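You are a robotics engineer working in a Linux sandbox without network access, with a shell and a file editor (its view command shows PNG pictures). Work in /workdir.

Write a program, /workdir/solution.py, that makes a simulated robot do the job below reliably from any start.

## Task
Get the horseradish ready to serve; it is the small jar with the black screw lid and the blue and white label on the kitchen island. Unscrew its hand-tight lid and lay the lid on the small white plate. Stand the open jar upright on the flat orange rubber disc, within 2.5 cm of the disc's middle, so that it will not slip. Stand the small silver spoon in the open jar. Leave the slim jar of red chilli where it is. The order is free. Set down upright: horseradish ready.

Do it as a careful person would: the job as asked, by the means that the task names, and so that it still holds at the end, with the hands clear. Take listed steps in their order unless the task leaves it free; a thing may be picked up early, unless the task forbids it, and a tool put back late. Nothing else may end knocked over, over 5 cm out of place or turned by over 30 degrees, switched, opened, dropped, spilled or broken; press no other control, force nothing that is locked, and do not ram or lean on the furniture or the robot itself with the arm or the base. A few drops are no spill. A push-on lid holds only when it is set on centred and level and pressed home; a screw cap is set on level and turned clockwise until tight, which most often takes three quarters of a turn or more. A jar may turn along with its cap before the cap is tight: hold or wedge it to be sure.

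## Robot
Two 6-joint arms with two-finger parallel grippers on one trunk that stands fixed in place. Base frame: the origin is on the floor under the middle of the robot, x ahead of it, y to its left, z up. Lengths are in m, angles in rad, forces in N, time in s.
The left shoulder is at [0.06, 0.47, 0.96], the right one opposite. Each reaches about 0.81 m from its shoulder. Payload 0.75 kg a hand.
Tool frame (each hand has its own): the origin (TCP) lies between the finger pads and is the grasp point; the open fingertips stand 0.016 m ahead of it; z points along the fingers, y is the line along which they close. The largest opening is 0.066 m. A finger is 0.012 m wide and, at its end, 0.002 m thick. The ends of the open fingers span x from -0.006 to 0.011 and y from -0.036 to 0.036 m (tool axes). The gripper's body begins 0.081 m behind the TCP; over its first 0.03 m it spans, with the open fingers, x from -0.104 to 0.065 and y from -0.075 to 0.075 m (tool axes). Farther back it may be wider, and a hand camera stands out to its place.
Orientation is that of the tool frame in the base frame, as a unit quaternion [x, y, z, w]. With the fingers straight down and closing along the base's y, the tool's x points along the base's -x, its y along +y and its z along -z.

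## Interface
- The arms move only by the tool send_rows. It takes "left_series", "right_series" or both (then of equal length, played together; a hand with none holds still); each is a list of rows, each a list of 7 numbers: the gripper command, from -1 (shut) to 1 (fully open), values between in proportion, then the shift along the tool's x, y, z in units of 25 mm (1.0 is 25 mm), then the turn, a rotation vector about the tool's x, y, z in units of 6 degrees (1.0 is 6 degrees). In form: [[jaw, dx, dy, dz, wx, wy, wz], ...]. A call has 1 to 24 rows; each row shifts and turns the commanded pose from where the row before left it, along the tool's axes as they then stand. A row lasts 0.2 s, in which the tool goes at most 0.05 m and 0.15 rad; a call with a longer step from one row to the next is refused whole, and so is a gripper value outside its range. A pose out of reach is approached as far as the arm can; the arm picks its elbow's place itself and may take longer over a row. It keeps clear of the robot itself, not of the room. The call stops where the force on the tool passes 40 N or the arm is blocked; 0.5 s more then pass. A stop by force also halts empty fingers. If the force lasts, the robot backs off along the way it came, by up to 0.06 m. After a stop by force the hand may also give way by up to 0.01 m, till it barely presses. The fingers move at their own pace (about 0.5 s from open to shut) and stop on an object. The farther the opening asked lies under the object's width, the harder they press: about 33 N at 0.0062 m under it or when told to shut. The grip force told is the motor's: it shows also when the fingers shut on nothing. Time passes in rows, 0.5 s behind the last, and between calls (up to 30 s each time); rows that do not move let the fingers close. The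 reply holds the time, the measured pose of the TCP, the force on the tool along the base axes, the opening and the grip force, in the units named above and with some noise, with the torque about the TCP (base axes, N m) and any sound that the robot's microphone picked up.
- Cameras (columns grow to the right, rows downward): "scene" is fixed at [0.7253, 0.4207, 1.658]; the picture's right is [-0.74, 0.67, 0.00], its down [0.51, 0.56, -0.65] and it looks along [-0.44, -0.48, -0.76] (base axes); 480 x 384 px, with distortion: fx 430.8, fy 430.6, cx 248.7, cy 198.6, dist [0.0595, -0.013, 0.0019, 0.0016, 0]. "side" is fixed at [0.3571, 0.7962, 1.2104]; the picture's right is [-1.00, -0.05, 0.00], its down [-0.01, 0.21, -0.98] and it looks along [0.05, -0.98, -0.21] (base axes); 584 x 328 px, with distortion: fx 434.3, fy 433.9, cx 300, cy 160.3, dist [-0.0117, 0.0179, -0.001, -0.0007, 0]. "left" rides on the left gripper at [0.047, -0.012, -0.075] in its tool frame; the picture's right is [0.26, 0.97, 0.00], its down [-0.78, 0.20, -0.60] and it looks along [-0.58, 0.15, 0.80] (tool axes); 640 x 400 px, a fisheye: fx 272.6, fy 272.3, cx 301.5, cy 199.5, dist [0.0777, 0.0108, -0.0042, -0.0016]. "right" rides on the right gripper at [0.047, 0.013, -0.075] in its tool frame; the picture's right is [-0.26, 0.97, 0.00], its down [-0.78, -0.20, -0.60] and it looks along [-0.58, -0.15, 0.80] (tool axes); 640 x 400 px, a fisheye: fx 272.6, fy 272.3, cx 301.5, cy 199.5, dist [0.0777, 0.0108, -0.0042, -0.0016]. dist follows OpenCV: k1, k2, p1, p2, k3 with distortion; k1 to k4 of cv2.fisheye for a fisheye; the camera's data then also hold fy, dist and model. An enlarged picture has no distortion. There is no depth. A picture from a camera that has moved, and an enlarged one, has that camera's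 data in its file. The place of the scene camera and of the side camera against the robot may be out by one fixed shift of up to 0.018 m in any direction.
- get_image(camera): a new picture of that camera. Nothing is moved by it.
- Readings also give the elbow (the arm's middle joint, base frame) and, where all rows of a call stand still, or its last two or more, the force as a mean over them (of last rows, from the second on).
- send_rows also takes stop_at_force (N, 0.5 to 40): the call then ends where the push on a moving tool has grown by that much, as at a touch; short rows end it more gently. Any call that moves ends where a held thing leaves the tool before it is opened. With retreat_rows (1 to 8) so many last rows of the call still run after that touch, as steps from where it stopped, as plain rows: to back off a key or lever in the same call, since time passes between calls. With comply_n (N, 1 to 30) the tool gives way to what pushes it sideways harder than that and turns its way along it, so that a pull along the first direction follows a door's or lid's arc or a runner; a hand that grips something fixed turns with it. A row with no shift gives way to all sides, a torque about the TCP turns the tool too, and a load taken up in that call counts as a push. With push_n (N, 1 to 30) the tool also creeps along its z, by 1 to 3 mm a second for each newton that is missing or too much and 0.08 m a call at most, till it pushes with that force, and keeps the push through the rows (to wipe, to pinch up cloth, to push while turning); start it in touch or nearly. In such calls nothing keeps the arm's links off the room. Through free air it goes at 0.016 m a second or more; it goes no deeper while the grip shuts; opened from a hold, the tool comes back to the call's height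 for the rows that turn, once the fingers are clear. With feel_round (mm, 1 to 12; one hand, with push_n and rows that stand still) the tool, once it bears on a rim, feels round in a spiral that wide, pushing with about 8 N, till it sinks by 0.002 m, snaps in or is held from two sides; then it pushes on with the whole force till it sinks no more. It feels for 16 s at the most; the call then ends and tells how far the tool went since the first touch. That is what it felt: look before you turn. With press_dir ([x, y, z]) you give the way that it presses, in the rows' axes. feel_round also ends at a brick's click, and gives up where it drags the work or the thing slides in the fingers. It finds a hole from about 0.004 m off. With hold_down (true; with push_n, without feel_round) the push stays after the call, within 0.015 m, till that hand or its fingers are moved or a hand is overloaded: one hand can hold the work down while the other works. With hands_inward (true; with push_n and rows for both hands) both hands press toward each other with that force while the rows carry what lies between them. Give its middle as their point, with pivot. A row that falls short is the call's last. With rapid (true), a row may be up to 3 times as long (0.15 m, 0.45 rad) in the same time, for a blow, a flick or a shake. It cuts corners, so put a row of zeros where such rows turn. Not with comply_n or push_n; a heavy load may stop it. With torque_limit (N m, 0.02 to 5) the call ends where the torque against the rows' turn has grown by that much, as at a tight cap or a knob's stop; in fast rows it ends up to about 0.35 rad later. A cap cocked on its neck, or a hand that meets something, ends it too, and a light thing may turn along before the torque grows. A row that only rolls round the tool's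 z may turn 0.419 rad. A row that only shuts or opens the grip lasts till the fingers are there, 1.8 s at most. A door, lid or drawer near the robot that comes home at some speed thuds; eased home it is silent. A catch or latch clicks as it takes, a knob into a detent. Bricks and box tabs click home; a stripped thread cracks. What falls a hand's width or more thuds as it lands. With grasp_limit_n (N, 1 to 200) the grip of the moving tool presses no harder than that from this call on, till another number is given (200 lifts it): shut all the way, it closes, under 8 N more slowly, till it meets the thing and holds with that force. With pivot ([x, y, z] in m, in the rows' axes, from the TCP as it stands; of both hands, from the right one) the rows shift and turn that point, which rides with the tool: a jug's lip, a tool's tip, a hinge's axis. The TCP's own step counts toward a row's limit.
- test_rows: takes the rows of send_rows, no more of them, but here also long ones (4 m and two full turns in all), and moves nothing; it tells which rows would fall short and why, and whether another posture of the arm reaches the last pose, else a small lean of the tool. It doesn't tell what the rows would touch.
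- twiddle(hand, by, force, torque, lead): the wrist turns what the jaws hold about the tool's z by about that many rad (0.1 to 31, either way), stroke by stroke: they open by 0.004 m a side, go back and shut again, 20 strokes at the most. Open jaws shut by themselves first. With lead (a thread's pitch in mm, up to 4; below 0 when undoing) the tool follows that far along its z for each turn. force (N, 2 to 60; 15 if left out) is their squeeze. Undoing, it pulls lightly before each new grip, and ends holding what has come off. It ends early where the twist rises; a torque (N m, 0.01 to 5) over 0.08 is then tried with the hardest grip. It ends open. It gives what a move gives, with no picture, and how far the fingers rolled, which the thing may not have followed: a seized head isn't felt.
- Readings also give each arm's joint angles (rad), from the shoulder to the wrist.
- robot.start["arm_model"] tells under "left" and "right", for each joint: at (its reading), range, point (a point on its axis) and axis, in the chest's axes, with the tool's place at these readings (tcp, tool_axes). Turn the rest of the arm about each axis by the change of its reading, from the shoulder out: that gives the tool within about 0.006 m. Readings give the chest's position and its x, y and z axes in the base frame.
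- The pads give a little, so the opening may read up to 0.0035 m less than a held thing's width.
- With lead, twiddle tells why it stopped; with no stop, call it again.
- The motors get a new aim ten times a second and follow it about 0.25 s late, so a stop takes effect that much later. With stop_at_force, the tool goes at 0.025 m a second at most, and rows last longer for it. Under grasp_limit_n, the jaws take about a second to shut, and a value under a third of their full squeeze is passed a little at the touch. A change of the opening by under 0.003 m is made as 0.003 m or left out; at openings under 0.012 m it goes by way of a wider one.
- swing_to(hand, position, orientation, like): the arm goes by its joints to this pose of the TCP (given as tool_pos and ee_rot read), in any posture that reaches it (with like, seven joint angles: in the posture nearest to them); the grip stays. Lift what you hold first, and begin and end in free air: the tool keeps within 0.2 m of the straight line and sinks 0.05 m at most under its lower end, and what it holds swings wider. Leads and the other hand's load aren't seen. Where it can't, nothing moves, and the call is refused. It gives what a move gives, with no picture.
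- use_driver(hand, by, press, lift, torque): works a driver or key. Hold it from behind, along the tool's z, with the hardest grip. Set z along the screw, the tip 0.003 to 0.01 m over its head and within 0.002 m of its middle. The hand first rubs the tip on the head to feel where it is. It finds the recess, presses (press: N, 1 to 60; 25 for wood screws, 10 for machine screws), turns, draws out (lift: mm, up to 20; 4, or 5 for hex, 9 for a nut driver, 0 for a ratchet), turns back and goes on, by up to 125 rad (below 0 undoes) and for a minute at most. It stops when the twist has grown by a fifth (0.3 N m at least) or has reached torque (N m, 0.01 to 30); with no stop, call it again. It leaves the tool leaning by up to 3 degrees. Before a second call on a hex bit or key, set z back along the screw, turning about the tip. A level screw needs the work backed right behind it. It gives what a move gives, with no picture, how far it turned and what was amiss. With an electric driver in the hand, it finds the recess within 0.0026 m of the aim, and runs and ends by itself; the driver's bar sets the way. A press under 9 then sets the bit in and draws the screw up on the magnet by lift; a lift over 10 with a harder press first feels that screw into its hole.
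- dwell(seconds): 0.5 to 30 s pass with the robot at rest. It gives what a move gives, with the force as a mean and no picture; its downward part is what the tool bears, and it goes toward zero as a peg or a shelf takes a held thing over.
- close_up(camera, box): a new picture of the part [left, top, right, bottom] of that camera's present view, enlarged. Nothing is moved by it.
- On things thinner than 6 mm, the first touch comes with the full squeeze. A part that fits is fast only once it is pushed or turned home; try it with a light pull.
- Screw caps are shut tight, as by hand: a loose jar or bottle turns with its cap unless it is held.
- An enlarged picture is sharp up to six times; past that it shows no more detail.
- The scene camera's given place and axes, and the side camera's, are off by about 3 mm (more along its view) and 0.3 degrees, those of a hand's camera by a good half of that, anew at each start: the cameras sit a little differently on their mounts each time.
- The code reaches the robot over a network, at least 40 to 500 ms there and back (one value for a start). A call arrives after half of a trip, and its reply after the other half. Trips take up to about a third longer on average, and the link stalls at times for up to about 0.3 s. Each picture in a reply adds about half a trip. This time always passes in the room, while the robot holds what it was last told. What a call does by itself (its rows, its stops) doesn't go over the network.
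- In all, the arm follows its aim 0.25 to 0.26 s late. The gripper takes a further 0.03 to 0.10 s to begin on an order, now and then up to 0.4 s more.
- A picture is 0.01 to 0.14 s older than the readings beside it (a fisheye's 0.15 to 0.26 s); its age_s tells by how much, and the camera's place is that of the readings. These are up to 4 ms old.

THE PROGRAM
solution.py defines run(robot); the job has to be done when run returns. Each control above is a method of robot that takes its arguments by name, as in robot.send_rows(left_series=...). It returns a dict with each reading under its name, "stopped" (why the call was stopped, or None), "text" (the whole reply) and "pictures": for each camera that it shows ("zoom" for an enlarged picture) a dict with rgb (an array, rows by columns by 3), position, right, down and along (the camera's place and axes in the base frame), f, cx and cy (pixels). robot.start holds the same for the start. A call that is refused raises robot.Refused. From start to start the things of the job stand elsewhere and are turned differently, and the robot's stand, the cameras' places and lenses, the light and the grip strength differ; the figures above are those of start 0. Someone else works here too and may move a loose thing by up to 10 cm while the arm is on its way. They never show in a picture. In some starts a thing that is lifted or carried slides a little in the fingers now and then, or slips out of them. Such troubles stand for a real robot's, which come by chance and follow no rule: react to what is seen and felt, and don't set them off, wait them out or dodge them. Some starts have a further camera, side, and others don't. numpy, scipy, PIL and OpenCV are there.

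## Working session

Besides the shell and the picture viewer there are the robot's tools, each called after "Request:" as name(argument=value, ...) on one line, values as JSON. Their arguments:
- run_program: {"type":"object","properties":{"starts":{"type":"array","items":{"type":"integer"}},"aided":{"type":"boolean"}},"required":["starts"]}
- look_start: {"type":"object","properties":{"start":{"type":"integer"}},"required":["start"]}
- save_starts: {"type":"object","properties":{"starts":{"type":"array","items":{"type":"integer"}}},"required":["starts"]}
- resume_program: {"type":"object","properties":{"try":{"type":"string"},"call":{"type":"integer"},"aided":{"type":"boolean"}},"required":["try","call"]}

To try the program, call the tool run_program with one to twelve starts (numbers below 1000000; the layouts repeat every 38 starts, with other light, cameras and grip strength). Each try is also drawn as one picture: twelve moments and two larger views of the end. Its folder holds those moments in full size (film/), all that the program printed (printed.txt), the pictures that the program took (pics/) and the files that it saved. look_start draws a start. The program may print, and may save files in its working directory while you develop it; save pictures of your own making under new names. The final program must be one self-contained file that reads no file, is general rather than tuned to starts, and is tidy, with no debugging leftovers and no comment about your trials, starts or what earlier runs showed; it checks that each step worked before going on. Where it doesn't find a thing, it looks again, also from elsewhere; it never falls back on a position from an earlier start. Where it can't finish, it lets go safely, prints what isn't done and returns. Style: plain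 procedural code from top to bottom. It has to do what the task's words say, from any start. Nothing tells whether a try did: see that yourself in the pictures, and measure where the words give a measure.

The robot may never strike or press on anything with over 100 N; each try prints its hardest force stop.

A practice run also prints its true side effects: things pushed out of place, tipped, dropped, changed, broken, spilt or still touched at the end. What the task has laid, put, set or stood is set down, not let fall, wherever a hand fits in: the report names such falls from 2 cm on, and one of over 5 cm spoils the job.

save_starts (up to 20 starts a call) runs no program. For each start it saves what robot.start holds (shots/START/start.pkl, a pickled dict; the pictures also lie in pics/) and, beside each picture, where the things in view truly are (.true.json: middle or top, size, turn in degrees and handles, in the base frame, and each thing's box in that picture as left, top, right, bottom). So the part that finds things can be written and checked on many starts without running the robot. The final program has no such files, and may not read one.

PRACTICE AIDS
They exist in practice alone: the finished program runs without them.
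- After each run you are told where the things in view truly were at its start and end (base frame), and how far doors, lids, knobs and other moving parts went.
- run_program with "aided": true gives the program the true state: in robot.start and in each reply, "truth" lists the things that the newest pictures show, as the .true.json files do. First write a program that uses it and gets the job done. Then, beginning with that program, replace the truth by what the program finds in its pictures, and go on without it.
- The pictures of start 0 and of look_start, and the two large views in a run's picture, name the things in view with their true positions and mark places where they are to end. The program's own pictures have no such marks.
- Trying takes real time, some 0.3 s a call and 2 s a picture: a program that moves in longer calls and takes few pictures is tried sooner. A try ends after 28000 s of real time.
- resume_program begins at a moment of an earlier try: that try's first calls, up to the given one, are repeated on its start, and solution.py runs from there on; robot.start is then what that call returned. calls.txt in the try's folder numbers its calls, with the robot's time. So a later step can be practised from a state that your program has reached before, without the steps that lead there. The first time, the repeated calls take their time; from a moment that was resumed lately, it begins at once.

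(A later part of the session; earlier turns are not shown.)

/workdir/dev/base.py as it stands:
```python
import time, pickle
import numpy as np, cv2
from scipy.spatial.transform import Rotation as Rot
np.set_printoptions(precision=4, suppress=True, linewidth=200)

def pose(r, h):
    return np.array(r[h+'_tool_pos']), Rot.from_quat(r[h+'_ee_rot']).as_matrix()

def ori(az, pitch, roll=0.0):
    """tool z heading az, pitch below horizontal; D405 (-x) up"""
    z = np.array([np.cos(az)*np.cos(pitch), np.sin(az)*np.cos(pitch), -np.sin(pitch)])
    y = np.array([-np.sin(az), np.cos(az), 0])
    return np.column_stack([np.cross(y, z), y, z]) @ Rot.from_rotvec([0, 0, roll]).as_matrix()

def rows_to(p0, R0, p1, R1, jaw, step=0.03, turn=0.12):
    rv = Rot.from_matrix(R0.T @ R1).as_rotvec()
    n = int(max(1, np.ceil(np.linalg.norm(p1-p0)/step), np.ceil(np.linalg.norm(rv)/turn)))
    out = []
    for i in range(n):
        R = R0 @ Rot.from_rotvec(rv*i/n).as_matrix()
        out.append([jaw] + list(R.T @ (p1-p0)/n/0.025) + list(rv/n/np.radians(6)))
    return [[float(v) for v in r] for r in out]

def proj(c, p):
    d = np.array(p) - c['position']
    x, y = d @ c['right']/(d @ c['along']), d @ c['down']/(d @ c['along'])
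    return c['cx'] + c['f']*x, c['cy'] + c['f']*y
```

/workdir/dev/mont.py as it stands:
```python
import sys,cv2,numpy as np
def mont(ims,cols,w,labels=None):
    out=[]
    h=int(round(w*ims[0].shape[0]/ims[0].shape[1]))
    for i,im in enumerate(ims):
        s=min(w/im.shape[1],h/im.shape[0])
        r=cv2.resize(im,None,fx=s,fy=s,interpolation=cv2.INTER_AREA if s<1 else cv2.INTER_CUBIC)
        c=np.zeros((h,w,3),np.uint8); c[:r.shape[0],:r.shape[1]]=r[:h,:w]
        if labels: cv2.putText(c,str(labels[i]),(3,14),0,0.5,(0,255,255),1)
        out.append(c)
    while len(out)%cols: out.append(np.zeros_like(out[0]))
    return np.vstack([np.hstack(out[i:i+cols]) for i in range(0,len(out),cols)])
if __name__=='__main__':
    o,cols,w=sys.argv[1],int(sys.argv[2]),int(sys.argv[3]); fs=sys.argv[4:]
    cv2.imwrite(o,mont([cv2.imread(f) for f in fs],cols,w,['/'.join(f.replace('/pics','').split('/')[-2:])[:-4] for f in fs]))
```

View /workdir/dev/m1.png

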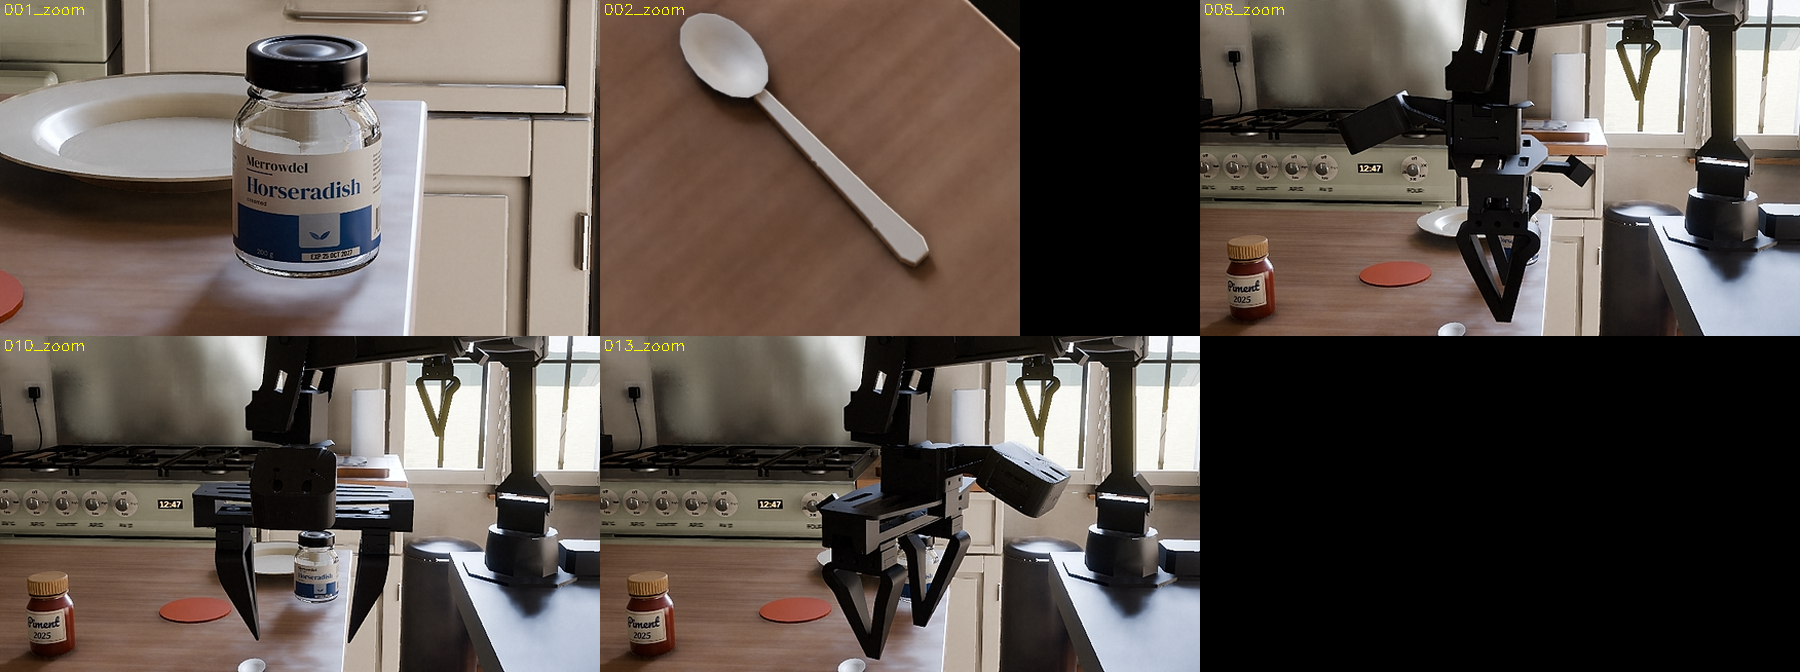

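```bash
cd /workdir; cat > dev/g1.py <<'E'
import sys,json; sys.path.insert(0,'dev')
from base import *
def cam(f):
    c=json.load(open(f+'.json')); 
    for k in ['position','right','down','along']: c[k]=np.array(c[k])
    c['rgb']=cv2.imread(f+'.png'); return c
def rect(c,o,ax,ay,xr,yr,s):
    xs=np.arange(xr[0],xr[1],1/s); ys=np.arange(yr[0],yr[1],1/s)
    P=o+xs[None,:,None]*ax+ys[:,None,None]*ay
    u,v=proj(c,P)
    im=cv2.remap(c['rgb'],u.astype('f4'),v.astype('f4'),cv2.INTER_CUBIC)
    im=(255*(im/255.)**0.55).astype('u1')
    for x in np.arange(np.ceil(xr[0]*50)/50,xr[1],0.02):
        X=int((x-xr[0])*s); cv2.line(im,(X,0),(X,im.shape[0]),(0,200,0) if abs(x)>1e-6 else (0,0,255),1); cv2.putText(im,'%d'%round(x*1000),(X+2,12),0,0.4,(0,255,255))
    for y in np.arange(np.ceil(yr[0]*50)/50,yr[1],0.02):
        Y=int((y-yr[0])*s); cv2.line(im,(0,Y),(im.shape[1],Y),(0,200,0) if abs(y)>1e-6 else (0,0,255),1); cv2.putText(im,'%d'%round(y*1000),(2,Y-2),0,0.4,(0,255,255))
    return im
if __name__=='__main__':
    a=rect(cam('runs/003_start0/pics/008_zoom'),np.array([0.401,0.3283,1.0286]),np.array([-1.,0,0]),np.array([0,0,-1.]),(-.13,.09),(-.22,.04),2800)
    b=rect(cam('runs/003_start0/pics/010_zoom'),np.array([0.4007,0.3293,1.0262]),np.array([-1.,0,0]),np.array([0,0,-1.]),(-.1,.1),(-.22,.04),2800)
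    c=rect(cam('runs/003_start0/pics/001_zoom'),np.array([0.42,-.1,.9]),np.array([-1.,0,0]),np.array([0,0,-1.]),(-.04,.05),(-.11,.02),5600)
    h=min(x.shape[0] for x in (a,b,c))
    cv2.imwrite('dev/m1.png',np.hstack([x[:h] for x in (a,b,c)]))
E
python3 dev/g1.py
```

```text
(no output)
```

View /workdir/dev/m1.png

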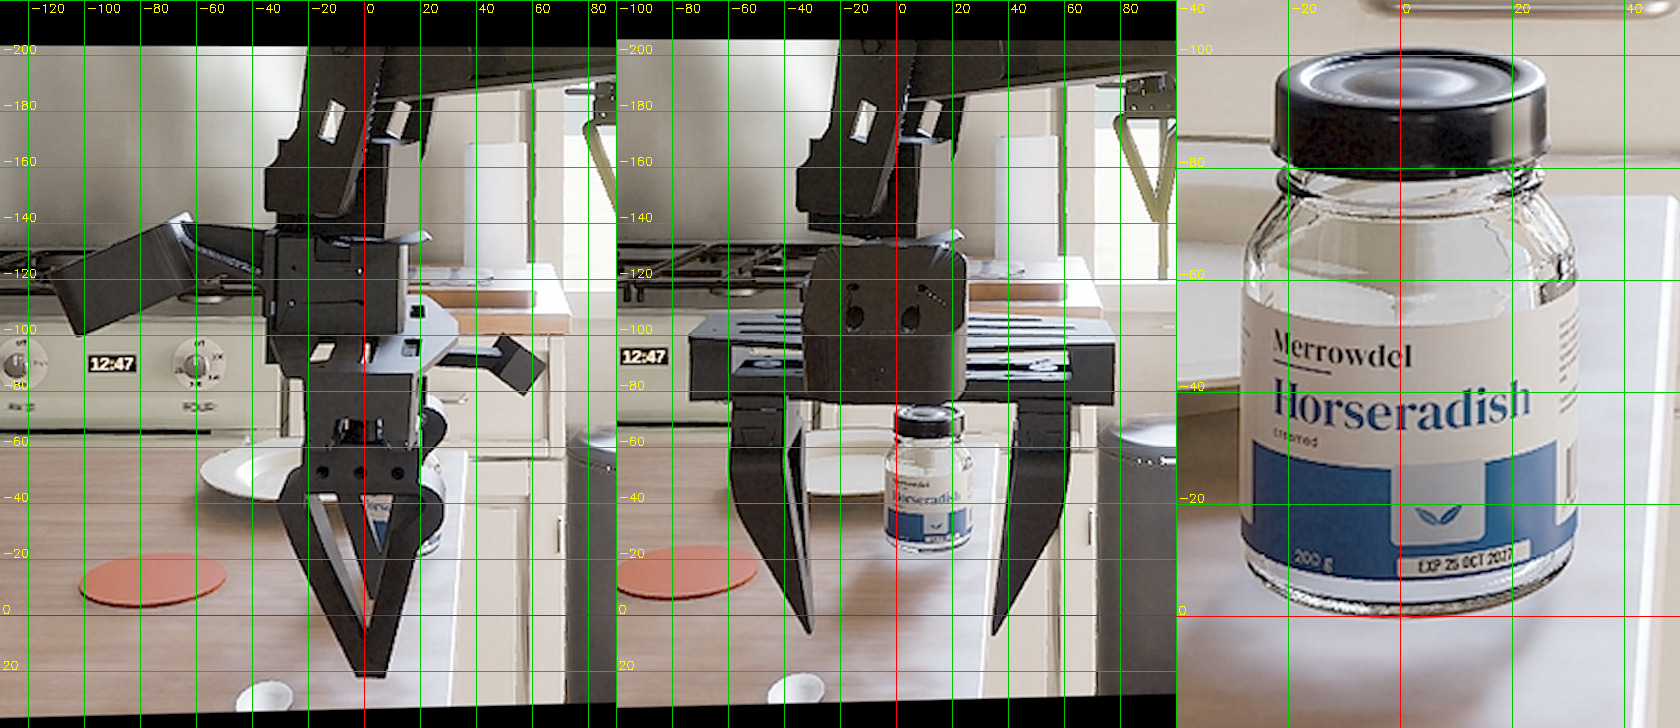

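```bash
cd /workdir; cat >> dev/base.py <<'E'

def rv(v): return Rot.from_rotvec(v).as_matrix()

def fk(m, q):
    R, t = np.eye(3), np.zeros(3)
    for a, p, q0, qi in zip(m['axis'], m['point'], m['at'], q):
        a, p = np.array(a), np.array(p)
        if not a.any(): continue
        Ri = rv(a/np.linalg.norm(a)*(qi-q0))
        t = t + R @ (p - Ri @ p); R = R @ Ri
    return R @ np.array(m['tcp']) + t + [0, 0, 0.96], R @ np.array(m['tool_axes']).T

L1, L2, L3, BEND = 0.3059, 0.300, 0.1997, 0.1974
def ik(h, p, R, flip=False):
    s = 1 if h == 'left' else -1
    w = p - L3*R[:, 2] - [0.06, 0.47*s, 0.96]
    az = np.arctan2(w[1], w[0]); rr = np.hypot(w[0], w[1]); d = np.linalg.norm(w)
    c = (d*d - L1*L1 - L2*L2)/(2*L1*L2)
    if abs(c) > 1: return None
    e = np.arccos(c)
    up = np.arctan2(w[2], rr) + np.arctan2(L2*np.sin(e), L1+L2*np.cos(e))
    M = ori(az, e-up).T @ R
    a, b, c = Rot.from_matrix(M).as_euler('ZYZ')
    b = -b; a += np.pi; c += np.pi
    a, b, c = a, b, c
    if flip: a, b, c = a+np.pi, -b, c+np.pi
    wr = lambda x: (x+np.pi) % (2*np.pi)-np.pi
    return np.array([-s*az, np.pi/2-BEND-up, 0, e+BEND, wr(-s*a), b, wr(-s*c)])
E
python3 - <<'E'
import sys; sys.path.insert(0,'dev')
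from base import *
d=pickle.load(open('shots/0/start.pkl','rb'))
for h in ['left','right']:
    m=d['arm_model'][h]
    q=np.array([0.7,0.2,0,1.2,0.4,0.8,-0.5])
    p,R=fk(m,q)
    print(ik(h,p,R),ik(h,p,R,True))
    print(fk(m,d[h+'_joint angles']),pose(d,h))
print(fk(d['arm_model']['left'],[0.384, 0.042, 0.0, 1.634, 0.014, 1.475, 1.941])[0], [0.4007, 0.3293, 1.0262])
E
```

```text
[ 0.7     0.1984  0.      1.2021 -2.741  -0.7988  2.6418] [ 0.7     0.1984  0.      1.2021  0.4006  0.7988 -0.4998]
(array([0.2737, 0.0967, 1.1369]), array([[-1.    ,  0.0013, -0.0059],
       [ 0.0012,  0.9999,  0.0116],
       [ 0.0059,  0.0116, -0.9999]])) (array([0.274 , 0.0967, 1.1365]), array([[-1.    ,  0.    , -0.008 ],
       [-0.    ,  0.9999,  0.012 ],
       [ 0.008 ,  0.012 , -0.9999]]))
[ 0.6999  0.1983  0.      1.202  -2.7409 -0.799   2.6418] [ 0.6999  0.1983  0.      1.202   0.4007  0.799  -0.4998]
(array([ 0.2665, -0.1151,  1.1377]), array([[-1.    ,  0.0008, -0.0043],
       [ 0.0009,  1.    , -0.009 ],
       [ 0.0043, -0.009 , -0.9999]])) (array([ 0.2664, -0.1151,  1.1374]), array([[-1.    , -0.    , -0.006 ],
       [ 0.    ,  1.    , -0.01  ],
       [ 0.006 , -0.01  , -0.9999]]))
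[0.4007 0.3294 1.026 ] [0.4007, 0.3293, 1.0262]
```

```bash
cd /workdir; python3 - <<'E'
s=open('dev/base.py').read()
s=s.replace("    b = -b; a += np.pi; c += np.pi\n    a, b, c = a, b, c\n","")
open('dev/base.py','w').write(s)
E
cat > dev/coll.py <<'E'
import sys; sys.path.insert(0,'dev')
from base import *
from scipy.spatial import cKDTree
def prism(poly,y0,y1,n=0.004):
    """poly in (x,z) mm, extruded in y; y0,y1 may be functions of z"""
    pts=[]
    poly=np.array(poly,float)
    lo,hi=poly.min(0),poly.max(0)
    g=np.array([(x,z) for x in np.arange(lo[0],hi[0]+1,4) for z in np.arange(lo[1],hi[1]+1,4) if cv2.pointPolygonTest(poly.astype('f4'),(x,z),False)>=0]).reshape(-1,2)
    e=np.vstack([np.linspace(a,b,int(np.linalg.norm(a-b)/3)+2) for a,b in zip(poly,np.roll(poly,1,0))])
    f=lambda y,z: y(z) if callable(y) else y
    for x,z in g: pts+= [(x,f(y0,z),z),(x,f(y1,z),z)]
    for x,z in e: pts+=[(x,y,z) for y in np.linspace(f(y0,z),f(y1,z),int(abs(f(y1,z)-f(y0,z))/4)+2)]
    return np.array(pts)/1000
def hand(h,opening):
    o=opening*500-33
    s=1 if h=='right' else -1
    fin=prism([(-4,16),(9,16),(29,-35),(24,-55),(20,-80),(-20,-80),(-22,-52),(-29,-42)],lambda z:o+np.interp(z,[-80,-45,16],[40,38,33]),lambda z:o+np.interp(z,[-80,-45,-25,16],[60,61,55,35]))
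    return np.vstack([fin,fin*[1,-1,1],prism([(-21,-80),(21,-80),(21,-104),(-21,-104)],-75,75),prism([(-34,-80),(33,-80),(33,-104),(-34,-104)],-35,35),
      prism([(-34,-104),(24,-104),(24,-200),(-34,-200)],-28,28),prism([(-102,-99),(-113,-123),(-65,-143),(-34,-135),(-34,-118),(-62,-116)],-23,23),
      prism([(30,-88),(46,-86),(57,-77),(66,-88),(51,-100),(30,-95)],s*13-12,s*13+12)])
HL,HR=hand('left',.06),hand('right',.06)
if __name__=='__main__':
    D=np.radians
    for th,hh,ahead in [(18,.045,.003),(22,.042,.003),(25,.04,.003)]:
        RL=ori(D(-60),D(th)); pL=np.array([0,0,hh])-ahead*RL[:,2]*[1,1,0]
        PL=HL@RL.T+pL; T=cKDTree(PL)
        print('theta',th,'lowest',PL[:,2].min())
        for tilt in [0,15,25,35]:
            o=''
            for az in range(-30,180,15):
                RR=ori(D(az),D(90-tilt)); pR=np.array([0,0,.081])-0.011*RR[:,2]
                o+='%3d:%2d '%(az,1000*T.query(HR@RR.T+pR)[0].min())
            print(' tilt',tilt,o)
E
python3 dev/coll.py
```

```text
theta 18 lowest 0.009423765429515223
 tilt 0 -30: 1 -15: 5   0: 0  15: 0  30: 1  45: 0  60: 0  75: 6  90: 7 105: 6 120: 7 135: 6 150: 7 165: 6 
 tilt 15 -30: 0 -15: 0   0: 0  15: 0  30: 0  45: 0  60: 5  75: 5  90: 6 105: 8 120:12 135: 8 150: 6 165: 5 
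 tilt 25 -30: 0 -15: 0   0: 0  15: 0  30: 0  45: 3  60: 3  75: 4  90: 5 105: 8 120:13 135: 8 150: 5 165: 4 
 tilt 35 -30: 0 -15: 0   0: 0  15: 0  30: 5  45: 1  60: 1  75: 3  90: 4 105: 9 120:13 135: 9 150: 4 165: 3 
theta 22 lowest 0.013771245819192285
 tilt 0 -30: 0 -15: 0   0: 0  15: 0  30: 0  45: 0  60: 0  75: 2  90: 7 105: 7 120: 9 135: 7 150: 7 165: 2 
 tilt 15 -30: 0 -15: 0   0: 0  15: 0  30: 0  45: 0  60: 4  75: 5  90: 7 105: 8 120:13 135: 8 150: 7 165: 5 
 tilt 25 -30: 0 -15: 0   0: 0  15: 0  30: 0  45: 4  60: 2  75: 4  90: 6 105: 8 120:13 135: 8 150: 6 165: 4 
 tilt 35 -30: 0 -15: 0   0: 0  15: 0  30: 6  45: 1  60: 1  75: 3  90: 5 105: 9 120:13 135: 9 150: 5 165: 3 
theta 25 lowest 0.017374093088762643
 tilt 0 -30: 0 -15: 0   0: 0  15: 0  30: 0  45: 0  60: 0  75: 0  90: 3 105: 7 120:10 135: 7 150: 3 165: 0 
 tilt 15 -30: 0 -15: 0   0: 0  15: 0  30: 0  45: 0  60: 3  75: 5  90: 6 105: 8 120:12 135: 8 150: 6 165: 5 
 tilt 25 -30: 0 -15: 0   0: 0  15: 0  30: 0  45: 5  60: 1  75: 4  90: 6 105: 8 120:13 135: 8 150: 6 165: 4 
 tilt 35 -30: 0 -15: 0   0: 0  15: 0  30: 6  45: 2  60: 0  75: 3  90: 5 105: 8 120:13 135: 8 150: 5 165: 3 
```

```bash
cd /workdir; cat > dev/c2.py <<'E'
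from coll import *
D=np.radians
for th,hh,ahead in [(22,.040,.008),(26,.034,.008),(30,.028,.008),(34,.024,.008)]:
    RL=ori(D(-90),D(th)); pL=np.array([0,0,hh])-ahead*RL[:,2]
    PL=HL@RL.T+pL; T=cKDTree(PL)
    print('theta',th,'lowest %.4f'%PL[:,2].min())
    for roll in [0,180]:
      for tilt in [0,15,25,35]:
        o=''
        for az in range(-15,105,15):
            RR=ori(D(az),D(90-tilt),D(roll)); pR=np.array([0,0,.082])-0.010*RR[:,2]
            o+='%3d:%2d '%(az-90,1000*T.query(HR@RR.T+pR)[0].min())
        print(' roll %3d tilt %2d'%(roll,tilt),o)
E
cd dev; sed -i "s#sys.path.insert(0,'dev')#sys.path.insert(0,'/workdir/dev')#" coll.py; python3 c2.py
```

```text
theta 22 lowest 0.0148
 roll   0 tilt  0 -105: 1 -90: 0 -75: 0 -60: 0 -45: 5 -30: 6 -15: 5   0: 6 
 roll   0 tilt 15 -105: 0 -90: 0 -75: 0 -60: 6 -45: 7 -30: 8 -15:10   0:15 
 roll   0 tilt 25 -105: 0 -90: 0 -75: 3 -60: 5 -45: 6 -30: 8 -15:10   0:15 
 roll   0 tilt 35 -105: 0 -90: 5 -75: 1 -60: 3 -45: 5 -30: 7 -15:11   0:16 
 roll 180 tilt  0 -105: 0 -90: 0 -75: 1 -60: 0 -45: 5 -30: 8 -15: 2   0: 1 
 roll 180 tilt 15 -105: 0 -90: 0 -75: 0 -60: 8 -45: 8 -30: 8 -15: 8   0:13 
 roll 180 tilt 25 -105: 0 -90: 0 -75: 7 -60: 6 -45: 7 -30: 8 -15: 9   0:14 
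 roll 180 tilt 35 -105: 0 -90: 9 -75: 3 -60: 5 -45: 7 -30: 8 -15:11   0:15 
theta 26 lowest 0.0168
 roll   0 tilt  0 -105: 0 -90: 0 -75: 0 -60: 0 -45: 1 -30: 4 -15: 9   0:11 
 roll   0 tilt 15 -105: 0 -90: 0 -75: 0 -60: 7 -45: 8 -30:10 -15:11   0:17 
 roll   0 tilt 25 -105: 0 -90: 0 -75: 6 -60: 5 -45: 7 -30: 9 -15:12   0:17 
 roll   0 tilt 35 -105: 0 -90: 8 -75: 3 -60: 4 -45: 6 -30: 9 -15:12   0:17 
 roll 180 tilt  0 -105: 0 -90: 0 -75: 0 -60: 0 -45: 1 -30: 5 -15: 0   0: 1 
 roll 180 tilt 15 -105: 0 -90: 0 -75: 0 -60: 8 -45: 9 -30:10 -15:10   0:14 
 roll 180 tilt 25 -105: 0 -90: 0 -75: 8 -60: 7 -45: 8 -30: 9 -15:10   0:15 
 roll 180 tilt 35 -105: 0 -90: 7 -75: 7 -60: 5 -45: 8 -30: 9 -15:12   0:16 
theta 30 lowest 0.0162
 roll   0 tilt  0 -105: 0 -90: 0 -75: 0 -60: 0 -45: 0 -30: 0 -15: 2   0: 7 
 roll   0 tilt 15 -105: 0 -90: 0 -75: 0 -60: 3 -45: 9 -30:10 -15:12   0:18 
 roll   0 tilt 25 -105: 0 -90: 0 -75: 4 -60: 5 -45: 8 -30:10 -15:12   0:18 
 roll   0 tilt 35 -105: 0 -90: 3 -75: 6 -60: 4 -45: 7 -30:10 -15:13   0:18 
 roll 180 tilt  0 -105: 0 -90: 0 -75: 0 -60: 0 -45: 0 -30: 0 -15: 0   0: 0 
 roll 180 tilt 15 -105: 0 -90: 0 -75: 0 -60: 2 -45: 9 -30:10 -15:10   0:13 
 roll 180 tilt 25 -105: 0 -90: 0 -75: 3 -60: 8 -45: 9 -30:10 -15:11   0:16 
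 roll 180 tilt 35 -105: 0 -90: 2 -75:10 -60: 6 -45: 8 -30:10 -15:12   0:17 
theta 34 lowest 0.0121
 roll   0 tilt  0 -105: 0 -90: 0 -75: 0 -60: 0 -45: 0 -30: 0 -15: 1   0: 1 
 roll   0 tilt 15 -105: 0 -90: 0 -75: 0 -60: 0 -45: 5 -30:10 -15:11   0:17 
 roll   0 tilt 25 -105: 0 -90: 0 -75: 1 -60: 6 -45: 7 -30: 9 -15:11   0:17 
 roll   0 tilt 35 -105: 0 -90: 0 -75: 8 -60: 4 -45: 6 -30: 9 -15:11   0:17 
 roll 180 tilt  0 -105: 0 -90: 0 -75: 0 -60: 0 -45: 0 -30: 0 -15: 0   0: 0 
 roll 180 tilt 15 -105: 0 -90: 0 -75: 0 -60: 0 -45: 5 -30:10 -15: 7   0: 5 
 roll 180 tilt 25 -105: 0 -90: 0 -75: 0 -60: 9 -45: 8 -30:10 -15:10   0:14 
 roll 180 tilt 35 -105: 0 -90: 0 -75: 9 -60: 8 -45: 7 -30: 9 -15:11   0:15 
```

```bash
cd /workdir; cat >> dev/base.py <<'E'

D = np.radians
class Rec:
    """dev helper: open-loop command tracking and a log of pictures"""
    def __init__(s, robot):
        s.robot = robot; s.r = robot.start; s.log = []
        s.cmd = {h: pose(s.r, h) for h in ('left', 'right')}
        s.jaw = {'left': 1, 'right': 1}
    def go(s, h, p, R, quiet=False, **kw):
        rows = rows_to(*s.cmd[h], p, R, s.jaw[h])
        for i in range(0, len(rows), 24):
            s.r = s.robot.send_rows(**{h+'_series': rows[i:i+24]}, **kw)
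            s.note()
        s.cmd[h] = (p, R)
        pm, Rm = pose(s.r, h)
        if not quiet: print('go', h, p, 'err', (pm-p)*1000, np.degrees(Rot.from_matrix(Rm@R.T).as_rotvec()).round(1), 'q', s.r[h+'_joint angles'], 'F', s.r[h+'_force'])
    def note(s):
        for k, v in s.r.items():
            if not any(k.endswith(e) for e in ('_pos','_rot','force','torque','opening','angles','elbow','axes','position','text','truth','pictures','time_s','z of')) and v: print('   >>', k, ':', v)
    def snap(s, cam, tag=''):
        z = s.robot.get_image(camera=cam)
        s.log.append(dict(tag=tag, cam=cam, pic=z['pictures'][cam], r={k: v for k, v in s.r.items() if k != 'pictures'}, truth=z.get('truth')))
        return z['pictures'][cam]
    def zoom(s, cam, p, w, tag=''):
        u, v = proj(s.robot.start['pictures'][cam], p)
        H, W = s.robot.start['pictures'][cam]['rgb'].shape[:2]
        z = s.robot.close_up(camera=cam, box=[max(0,int(u-w)), max(0,int(v-w*H/W)), min(W,int(u+w)), min(H,int(v+w*H/W))])
        s.log.append(dict(tag=tag, cam=cam+'zoom', pic=z['pictures']['zoom'], r={k: v for k, v in s.r.items() if k != 'pictures'}, truth=z.get('truth')))
    def save(s):
        pickle.dump(s.log, open('log.pkl', 'wb'))
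def thing(r, name):
    return [np.array(t['centre']) for t in r['truth'] if t['name'] == name][0]
E
cat dev/base.py > solution.py; cat >> solution.py <<'E'

def run(robot):
    s = Rec(robot)
    J = thing(robot.start, 'horseradish jar')*[1,1,0]+[0,0,.9]
    up = np.array([0,0,1.])
    s.go('right', J+[-.03,-.10,.22], ori(D(45), D(70), 0)); s.snap('right', 'survey')
    s.go('right', J+[-.05,-.10,.20], ori(D(45), D(50), 0)); s.snap('right', 'survey2')
    s.go('right', J+[-.02,-.03,.15], ori(D(70), D(65), 0)); s.snap('right', 'pre')
    s.go('right', J+[-.01,-.01,.12], ori(D(70), D(65), 0)); s.snap('right', 'pre2')
    s.go('right', J+[-.01,-.01,.15], ori(D(70), D(65), 0))
    s.go('right', J+[-.01,-.01,.15], ori(D(100), D(65), 0)); s.snap('right', 'pre3')
    s.go('right', J+[-.10,-.20,.22], ori(D(45), D(70), 0))
    s.go('left', J+[0,.25,.22], ori(D(-40), D(85), 0)); s.snap('left', 'survey')
    s.go('left', J+[0,.18,.18], ori(D(-80), D(60), 0)); s.snap('left', 'survey2')
    R = ori(D(-85), D(22), 0); f = R[:,2]*[1,1,0]; f /= np.linalg.norm(f)
    s.go('left', J-.12*f+.12*up, R); s.snap('left', 'pre')
    s.go('left', J-.08*f+.07*up, R); s.snap('left', 'pre2')
    s.go('left', J-.06*f+.05*up, R); s.snap('left', 'pre3')
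    s.zoom('side', J-.1*f+.07*up, 90); s.zoom('scene', J-.1*f+.07*up, 90)
    for i in range(3):
        s.go('left', J-.10*f+.08*up, R); s.go('left', J-.06*f+.05*up, R)
    s.save()
E
```

```text
(no output)
```

Request:
run_program(starts=[0,9,1], aided=true)

```text
start 0: the program ran to its end; ended at 33 s after 30 calls; force stops 0; side effects: none; picture: runs/004_start0/film.png
truly, at the start (base frame, m): horseradish jar middle [0.42, -0.1, 0.943], turned -180.0 degrees; rubber jar ring middle [0.572, -0.035, 0.901], turned -29.0 degrees; coffee spoon middle [0.47, 0.19, 0.903], turned -90.0 degrees; mustard jar top [0.42, -0.1, 0.904], turned -180.0 degrees; lid middle [0.42, -0.1, 0.983], turned 180.0 degrees; small plate middle [0.49, -0.24, 0.911], turned -180.0 degrees
truly, at the end (base frame, m): horseradish jar middle [0.42, -0.1, 0.943], turned -180.0 degrees; rubber jar ring middle [0.572, -0.035, 0.901], turned -29.0 degrees; coffee spoon middle [0.47, 0.19, 0.903], turned -90.0 degrees; mustard jar top [0.42, -0.1, 0.904], turned -180.0 degrees; lid middle [0.42, -0.1, 0.983], turned 180.0 degrees; small plate middle [0.49, -0.24, 0.911], turned -180.0 degrees; herb jar middle [0.7, 0.1, 0.942], turned -180.0 degrees; right stool seat middle [0.659, 0.258, 0.747], slid to 0.135 (shut 0.0, open 0.14)
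truly, parts that move: right stool seat slides from 0 (shut) to 140 (open) mm: 135 at the start, 135 to 135 on the way, 135 at the end
, -0.117] F [12.2, 11.2, 8.5]
go right [ 0.37 -0.2   1.1 ] err [ 3.4 -0.6 -4.2] [-0.8  1.  -0.3] q [0.677, -0.232, 0.0, 1.85, 0.087, 0.853, -0.136] F [10.4, 7.4, 5.4]
go right [ 0.4  -0.13  1.05] err [-1.2 -4.   2.4] [ 0.6 -0.1 -0.4] q [0.691, 0.141, 0.0, 1.482, 0.239, 1.14, -0.581] F [-10.2, -10.0, -5.8]
go right [ 0.41 -0.11  1.02] err [-2.1 -4.1  2.3] [0.1 0.2 0. ] q [0.712, 0.225, 0.0, 1.466, 0.239, 1.08, -0.581] F [-10.3, -10.7, -3.2]
go right [ 0.41 -0.11  1.05] err [-0.8 -1.3 -3.2] [ 0.   0.4 -0.1] q [0.714, 0.229, 0.0, 1.379, 0.23, 1.162, -0.559] F [-7.9, -7.3, -7.7]
go right [ 0.41 -0.11  1.05] err [-1.5 -1.5  2. ] [ 0.3 -0.  -0.5] q [0.649, 0.335, 0.0, 1.204, 0.393, 1.4, -1.119] F [-15.3, -10.2, -7.1]
go right [ 0.32 -0.3   1.12] err [ 3.   2.1 -2.2] [0.7 0.4 0.4] q [0.51, -0.356, 0.0, 1.782, 0.112, 1.381, -0.284] F [9.7, 6.4, 4.9]
go left [0.42 0.15 1.12] err [-3.3  1.5  2.9] [-0.1  0.2  0.4] q [0.73, 0.459, 0.0, 0.703, 0.0, 1.895, 0.037] F [-18.6, 16.3, -14.3]
go left [0.42 0.08 1.08] err [  2.2  -1.8 -11. ] [1.1 0.9 0.4] q [0.707, 0.346, 0.0, 1.152, 0.333, 1.265, -0.721] F [15.7, -15.8, 7.7]
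go left [0.4095 0.0195 1.02  ] err [-0.4413  0.0566  8.5   ] [-0.2 -0.9 -0.3] q [0.672, 0.325, 0.0, 1.667, 1.459, 0.745, -1.808] F [1.3, -3.2, 6.0]
go left [ 0.413  -0.0203  0.97  ] err [-1.2275  2.6044  3.1   ] [-0.1  0.1 -0.3] q [0.733, 0.487, 0.0, 1.606, 1.588, 0.691, -1.93] F [-11.4, 11.1, 1.5]
go left [ 0.4148 -0.0402  0.95  ] err [-1.9707  2.8283  3.    ] [-0.   0.1 -0.3] q [0.763, 0.56, 0.0, 1.55, 1.627, 0.665, -1.963] F [-11.7, 12.4, 2.3]
go left [ 0.4113 -0.0004  0.98  ] err [  1.1156  -2.0195 -12.9   ] [ 0.6  0.9 -0.1] q [0.707, 0.468, 0.0, 1.653, 1.588, 0.71, -1.948] F [12.4, -13.2, -5.4]
go left [ 0.4148 -0.0402  0.95  ] err [-1.8707  3.5283  2.7   ] [-0.   0.1 -0.3] q [0.761, 0.56, 0.0, 1.553, 1.628, 0.667, -1.967] F [-10.8, 12.9, 2.3]
go left [ 0.4113 -0.0004  0.98  ] err [  1.2156  -2.4195 -13.4   ] [ 0.6  0.9 -0.1] q [0.707, 0.469, 0.0, 1.651, 1.588, 0.71, -1.948] F [12.0, -12.7, -4.7]
go left [ 0.4148 -0.0402  0.95  ] err [-1.8707  2.5283  2.9   ] [-0.   0.2 -0.3] q [0.763, 0.564, 0.0, 1.548, 1.627, 0.665, -1.963] F [-12.0, 13.0, 2.1]
go left [ 0.4113 -0.0004  0.98  ] err [  1.7156  -3.1195 -13.2   ] [ 0.6  0.9 -0.1] q [0.709, 0.471, 0.0, 1.648, 1.587, 0.709, -1.944] F [12.6, -12.0, -5.2]
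go left [ 0.4148 -0.0402  0.95  ] err [-0.7707  2.7283  2.1   ] [ 0.   0.2 -0.4] q [0.761, 0.565, 0.0, 1.545, 1.625, 0.667, -1.962] F [-10.7, 12.2, 1.9]

start 9: the program ran to its end; ended at 27 s after 30 calls; force stops 0; side effects: none; picture: runs/004_start9/film.png
truly, at the start (base frame, m): horseradish jar middle [0.52, -0.1, 0.943], turned 180.0 degrees; rubber jar ring middle [0.63, 0.008, 0.901], turned 163.0 degrees; coffee spoon middle [0.57, 0.19, 0.903], turned -90.0 degrees; mustard jar top [0.52, -0.1, 0.904], turned 180.0 degrees; lid middle [0.52, -0.1, 0.983], turned 180.0 degrees
truly, at the end (base frame, m): horseradish jar middle [0.52, -0.1, 0.943], turned 180.0 degrees; rubber jar ring middle [0.63, 0.008, 0.901], turned 163.0 degrees; coffee spoon middle [0.57, 0.19, 0.903], turned -90.0 degrees; mustard jar top [0.52, -0.1, 0.904], turned 180.0 degrees; lid middle [0.52, -0.1, 0.983], turned 180.0 degrees; small plate middle [0.59, -0.24, 0.911], turned 180.0 degrees; herb jar middle [0.8, 0.1, 0.942], turned 180.0 degrees
05] err [-0.6 -0.9 -7.4] [-0.9  0.3 -0.3] q [0.569, 0.469, 0.0, 1.018, 0.255, 1.319, -0.67] F [-18.4, -11.8, -7.8]
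go right [ 0.51 -0.11  1.02] err [-2.2 -3.1 -7.5] [-1.4  0.7  0.2] q [0.59, 0.55, 0.0, 0.984, 0.251, 1.285, -0.668] F [-18.1, -13.7, -5.4]
go right [ 0.51 -0.11  1.05] err [ 0.8 -0.5 -7.2] [-1.1  0.3  0.1] q [0.59, 0.574, 0.0, 0.845, 0.244, 1.386, -0.639] F [-22.4, -14.0, -9.5]
go right [ 0.51 -0.11  1.05] err [  0.1   0.4 -14.3] [-1.8  0.9  0. ] q [0.545, 0.871, 0.0, 0.319, 0.396, 1.798, -1.077] F [6.5, 3.3, 3.8]
go right [ 0.42 -0.3   1.12] err [  3.3   4.9 -15.2] [-1.3  1.5  0.7] q [0.387, -0.038, 0.0, 1.499, 0.127, 1.395, -0.415] F [4.2, 2.5, -4.2]
   >> left hand out of reach, approached as far as the arm can : row 5 (row 5: joint 5 at its end (1 is at the shoulder); short by 0.019 m and 0.052 rad)
go left [0.52 0.15 1.12] err [-126.3  -34.9   12.6] [ 0.6  2.5 20.9] q [0.82, 0.689, 0.0, 0.244, -0.01, 2.162, 0.48] F [-6.4, 6.2, -4.0]
go left [0.52 0.08 1.08] err [-100.6  -33.1   -8.4] [ 3.   3.5 20.9] q [0.822, 0.405, 0.0, 1.037, 0.131, 1.265, -0.211] F [18.5, -19.9, 8.4]
go left [0.5095 0.0195 1.02  ] err [-83.6413 -30.1434  16.5   ] [ 0.5  2.  20.3] q [0.826, 0.312, 0.0, 1.646, 1.456, 0.293, -1.546] F [1.9, 0.8, 3.9]
go left [ 0.513  -0.0203  0.97  ] err [-73.2275 -23.5956   9.6   ] [ 1.1  2.8 20.6] q [0.852, 0.492, 0.0, 1.55, 1.719, 0.269, -1.798] F [-10.0, 12.2, 5.5]
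go left [ 0.5148 -0.0402  0.95  ] err [-67.4707 -22.8717   8.1   ] [ 1.1  2.8 20.6] q [0.867, 0.585, 0.0, 1.466, 1.765, 0.257, -1.838] F [-7.8, 11.8, 4.9]
go left [ 0.5113 -0.0004  0.98  ] err [-76.2844 -29.9195 -10.6   ] [ 2.3  3.6 20.8] q [0.843, 0.468, 0.0, 1.614, 1.761, 0.274, -1.847] F [10.4, -14.1, -7.4]
go left [ 0.5148 -0.0402  0.95  ] err [-67.5707 -20.6717   8.7   ] [ 1.   2.6 20.7] q [0.866, 0.578, 0.0, 1.477, 1.782, 0.258, -1.859] F [-8.1, 12.5, 4.9]
go left [ 0.5113 -0.0004  0.98  ] err [-75.6844 -30.3195 -10.7   ] [ 2.5  3.2 20.9] q [0.843, 0.469, 0.0, 1.611, 1.761, 0.271, -1.848] F [10.7, -14.5, -8.2]
go left [ 0.5148 -0.0402  0.95  ] err [-67.0707 -22.1717   8.8   ] [ 1.1  2.6 20.6] q [0.866, 0.581, 0.0, 1.47, 1.772, 0.257, -1.85] F [-8.7, 12.7, 3.2]
go left [ 0.5113 -0.0004  0.98  ] err [-74.1844 -30.7195 -12.8   ] [ 2.5  3.2 20.9] q [0.841, 0.476, 0.0, 1.606, 1.768, 0.272, -1.857] F [10.4, -13.9, -7.1]
go left [ 0.5148 -0.0402  0.95  ] err [-65.5707 -18.1717   6.2   ] [ 1.1  2.6 20.6] q [0.859, 0.581, 0.0, 1.482, 1.805, 0.264, -1.887] F [-9.1, 13.1, 4.2]

start 1: the program ran to its end; ended at 35 s after 30 calls; force stops 0; side effects: none; picture: runs/004_start1/film.png
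truly, at the start (base frame, m): horseradish jar middle [0.47, -0.15, 0.943], turned -180.0 degrees; rubber jar ring middle [0.577, -0.054, 0.901], turned -75.0 degrees; coffee spoon middle [0.52, 0.14, 0.903], turned -90.0 degrees; mustard jar top [0.47, -0.15, 0.904], turned -180.0 degrees; lid middle [0.47, -0.15, 0.983], turned 180.0 degrees; small plate middle [0.54, -0.29, 0.911], turned -180.0 degrees
truly, at the end (base frame, m): horseradish jar middle [0.47, -0.15, 0.943], turned -180.0 degrees; rubber jar ring middle [0.577, -0.054, 0.901], turned -75.0 degrees; coffee spoon middle [0.52, 0.14, 0.903], turned -90.0 degrees; mustard jar top [0.47, -0.15, 0.904], turned -180.0 degrees; lid middle [0.47, -0.15, 0.983], turned 180.0 degrees; small plate middle [0.54, -0.29, 0.911], turned -180.0 degrees; herb jar middle [0.75, 0.05, 0.942], turned -180.0 degrees; right stool seat middle [0.709, 0.208, 0.747], slid to 0.135 (shut 0.0, open 0.14)
truly, parts that move: right stool seat slides from 0 (shut) to 140 (open) mm: 135 at the start, 135 to 135 on the way, 135 at the end
1, 0.894, -0.445] F [12.4, 7.1, 5.4]
go right [ 0.45 -0.18  1.05] err [-0.3 -3.4  0.8] [ 0.6 -0.1 -0.4] q [0.518, 0.19, 0.0, 1.421, 0.304, 1.197, -0.759] F [-14.5, -8.3, -6.7]
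go right [ 0.46 -0.16  1.02] err [-1.9 -3.5  1.8] [0.  0.3 0.2] q [0.55, 0.265, 0.0, 1.407, 0.297, 1.143, -0.754] F [-12.3, -8.4, -3.5]
go right [ 0.46 -0.16  1.05] err [ 0.4 -1.5 -3.2] [0.  0.3 0.1] q [0.552, 0.269, 0.0, 1.319, 0.286, 1.22, -0.724] F [-12.9, -8.7, -7.5]
go right [ 0.46 -0.16  1.05] err [-1.4 -0.5  1.3] [ 0.1  0.2 -0.2] q [0.499, 0.401, 0.0, 1.107, 0.415, 1.494, -1.246] F [-19.5, -8.4, -8.8]
go right [ 0.37 -0.35  1.12] err [ 4.4  1.6 -3.7] [0.6 0.8 0.3] q [0.26, -0.26, 0.0, 1.7, 0.188, 1.41, -0.532] F [12.0, 3.3, 6.4]
   >> left hand out of reach, approached as far as the arm can : row 11 (row 11: joint 5 at its end (1 is at the shoulder); short by 0.011 m and 0.017 rad)
go left [0.47 0.1  1.12] err [-13.2  67.3   6.6] [ 0.4 -0.2  7.6] q [0.658, 0.675, 0.0, 0.3, -0.017, 2.084, 0.08] F [0.6, 0.2, 4.6]
go left [0.47 0.03 1.08] err [ -3.7  65.8 -16.9] [2.5 2.2 7.3] q [0.641, 0.435, 0.0, 1.023, 0.3, 1.316, -0.642] F [21.1, -16.9, 8.5]
go left [ 0.4595 -0.0305  1.02  ] err [ 0.3587 67.3566  3.4   ] [ 1.3 -0.2  6.9] q [0.611, 0.374, 0.0, 1.593, 1.405, 0.688, -1.717] F [3.7, -0.8, 6.2]
go left [ 0.463  -0.0703  0.97  ] err [ 4.9725 72.6044 -5.4   ] [1.5 0.8 7.1] q [0.661, 0.539, 0.0, 1.525, 1.536, 0.632, -1.845] F [-13.1, 12.1, 2.4]
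go left [ 0.4648 -0.0902  0.95  ] err [ 6.1293 73.1283 -5.5   ] [1.5 0.8 7.1] q [0.689, 0.614, 0.0, 1.464, 1.567, 0.607, -1.868] F [-13.4, 12.1, 2.5]
go left [ 0.4613 -0.0504  0.98  ] err [  4.0156  64.9805 -19.6   ] [2.2 1.4 7.2] q [0.646, 0.518, 0.0, 1.571, 1.538, 0.646, -1.861] F [14.1, -12.4, -6.0]
go left [ 0.4648 -0.0902  0.95  ] err [ 7.2293 72.1283 -5.2   ] [1.5 0.6 7. ] q [0.691, 0.62, 0.0, 1.457, 1.562, 0.607, -1.864] F [-12.6, 12.5, 3.0]
go left [ 0.4613 -0.0504  0.98  ] err [  4.4156  65.1805 -20.4   ] [2.3 1.3 7.2] q [0.644, 0.52, 0.0, 1.571, 1.539, 0.646, -1.862] F [14.1, -12.8, -4.7]
go left [ 0.4648 -0.0902  0.95  ] err [ 6.5293 72.9283 -5.5   ] [1.5 0.7 7.1] q [0.689, 0.618, 0.0, 1.461, 1.567, 0.607, -1.868] F [-12.5, 13.1, 2.3]
go left [ 0.4613 -0.0504  0.98  ] err [  3.8156  65.6805 -20.9   ] [2.2 1.4 7.2] q [0.644, 0.518, 0.0, 1.574, 1.543, 0.646, -1.866] F [14.3, -11.6, -3.8]
go left [ 0.4648 -0.0902  0.95  ] err [ 5.7293 74.8283 -5.4   ] [1.5 0.7 7.1] q [0.688, 0.611, 0.0, 1.471, 1.571, 0.611, -1.871] F [-12.4, 12.0, 3.9]
```

```bash
cd /workdir; cat >> dev/base.py <<'E'

def project(c, P):
    d = np.asarray(P, float) - c['position']
    x, y, z = d @ c['right'], d @ c['down'], d @ c['along']
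    k = c.get('dist')
    if c.get('model') == 'fisheye':
        r = np.hypot(x, y) + 1e-12
        t = np.arctan2(r, z); t2 = np.minimum(t, 1.5)**2
        s = t*(1 + t2*(k[0] + t2*(k[1] + t2*(k[2] + t2*k[3]))))/r
        a, b = x*s, y*s
    else:
        z = np.maximum(z, 1e-3)
        a, b = x/z, y/z
        if k is not None:
            r2 = np.minimum(a*a + b*b, 2.0)
            s = 1 + r2*(k[0] + r2*(k[1] + r2*k[4]))
            a, b = a*s + 2*k[2]*a*b + k[3]*(r2 + 2*a*a), b*s + k[2]*(r2 + 2*b*b) + 2*k[3]*a*b
    return np.stack([c['cx'] + c['f']*a, c['cy'] + c.get('fy', c['f'])*b], -1)

def circ(c, r, n=72):
    a = np.arange(n)*2*np.pi/n
    return np.asarray(c) + r*np.stack([np.cos(a), np.sin(a), 0*a], -1)
E
cat > dev/ov.py <<'E'
import sys; sys.path.insert(0,'/workdir/dev')
from base import *
from mont import mont
def overlay(c,J,disc=None):
    im=np.ascontiguousarray(c['rgb'][...,::-1]).copy()
    C=[circ(J+[0,0,.089],.0255),circ(J+[0,0,.076],.0255),circ(J+[0,0,.004],.03),circ(J+[.07,-.14,.022],.095)]
    if disc is not None: C.append(circ(disc*[1,1,0]+[0,0,.903],.046))
    for P in C:
        for u in project(c,P):
            if np.abs(u).max()<5000: cv2.circle(im,tuple(np.round(u).astype(int)),0,(0,255,0),-1)
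    return im
if __name__=='__main__':
    L=pickle.load(open(sys.argv[1]+'/log.pkl','rb'))
    T={t['name']:np.array(t.get('centre',t.get('top'))) for e in L for t in e['truth']}
    J=T['horseradish jar']*[1,1,0]+[0,0,.9]
    cv2.imwrite('/workdir/dev/m1.png',mont([overlay(e['pic'],J,T['rubber jar ring']) for e in L],3,640,[e['cam']+' '+e['tag'] for e in L]))
E
python3 dev/ov.py runs/004_start0
```

```text
(no output)
```

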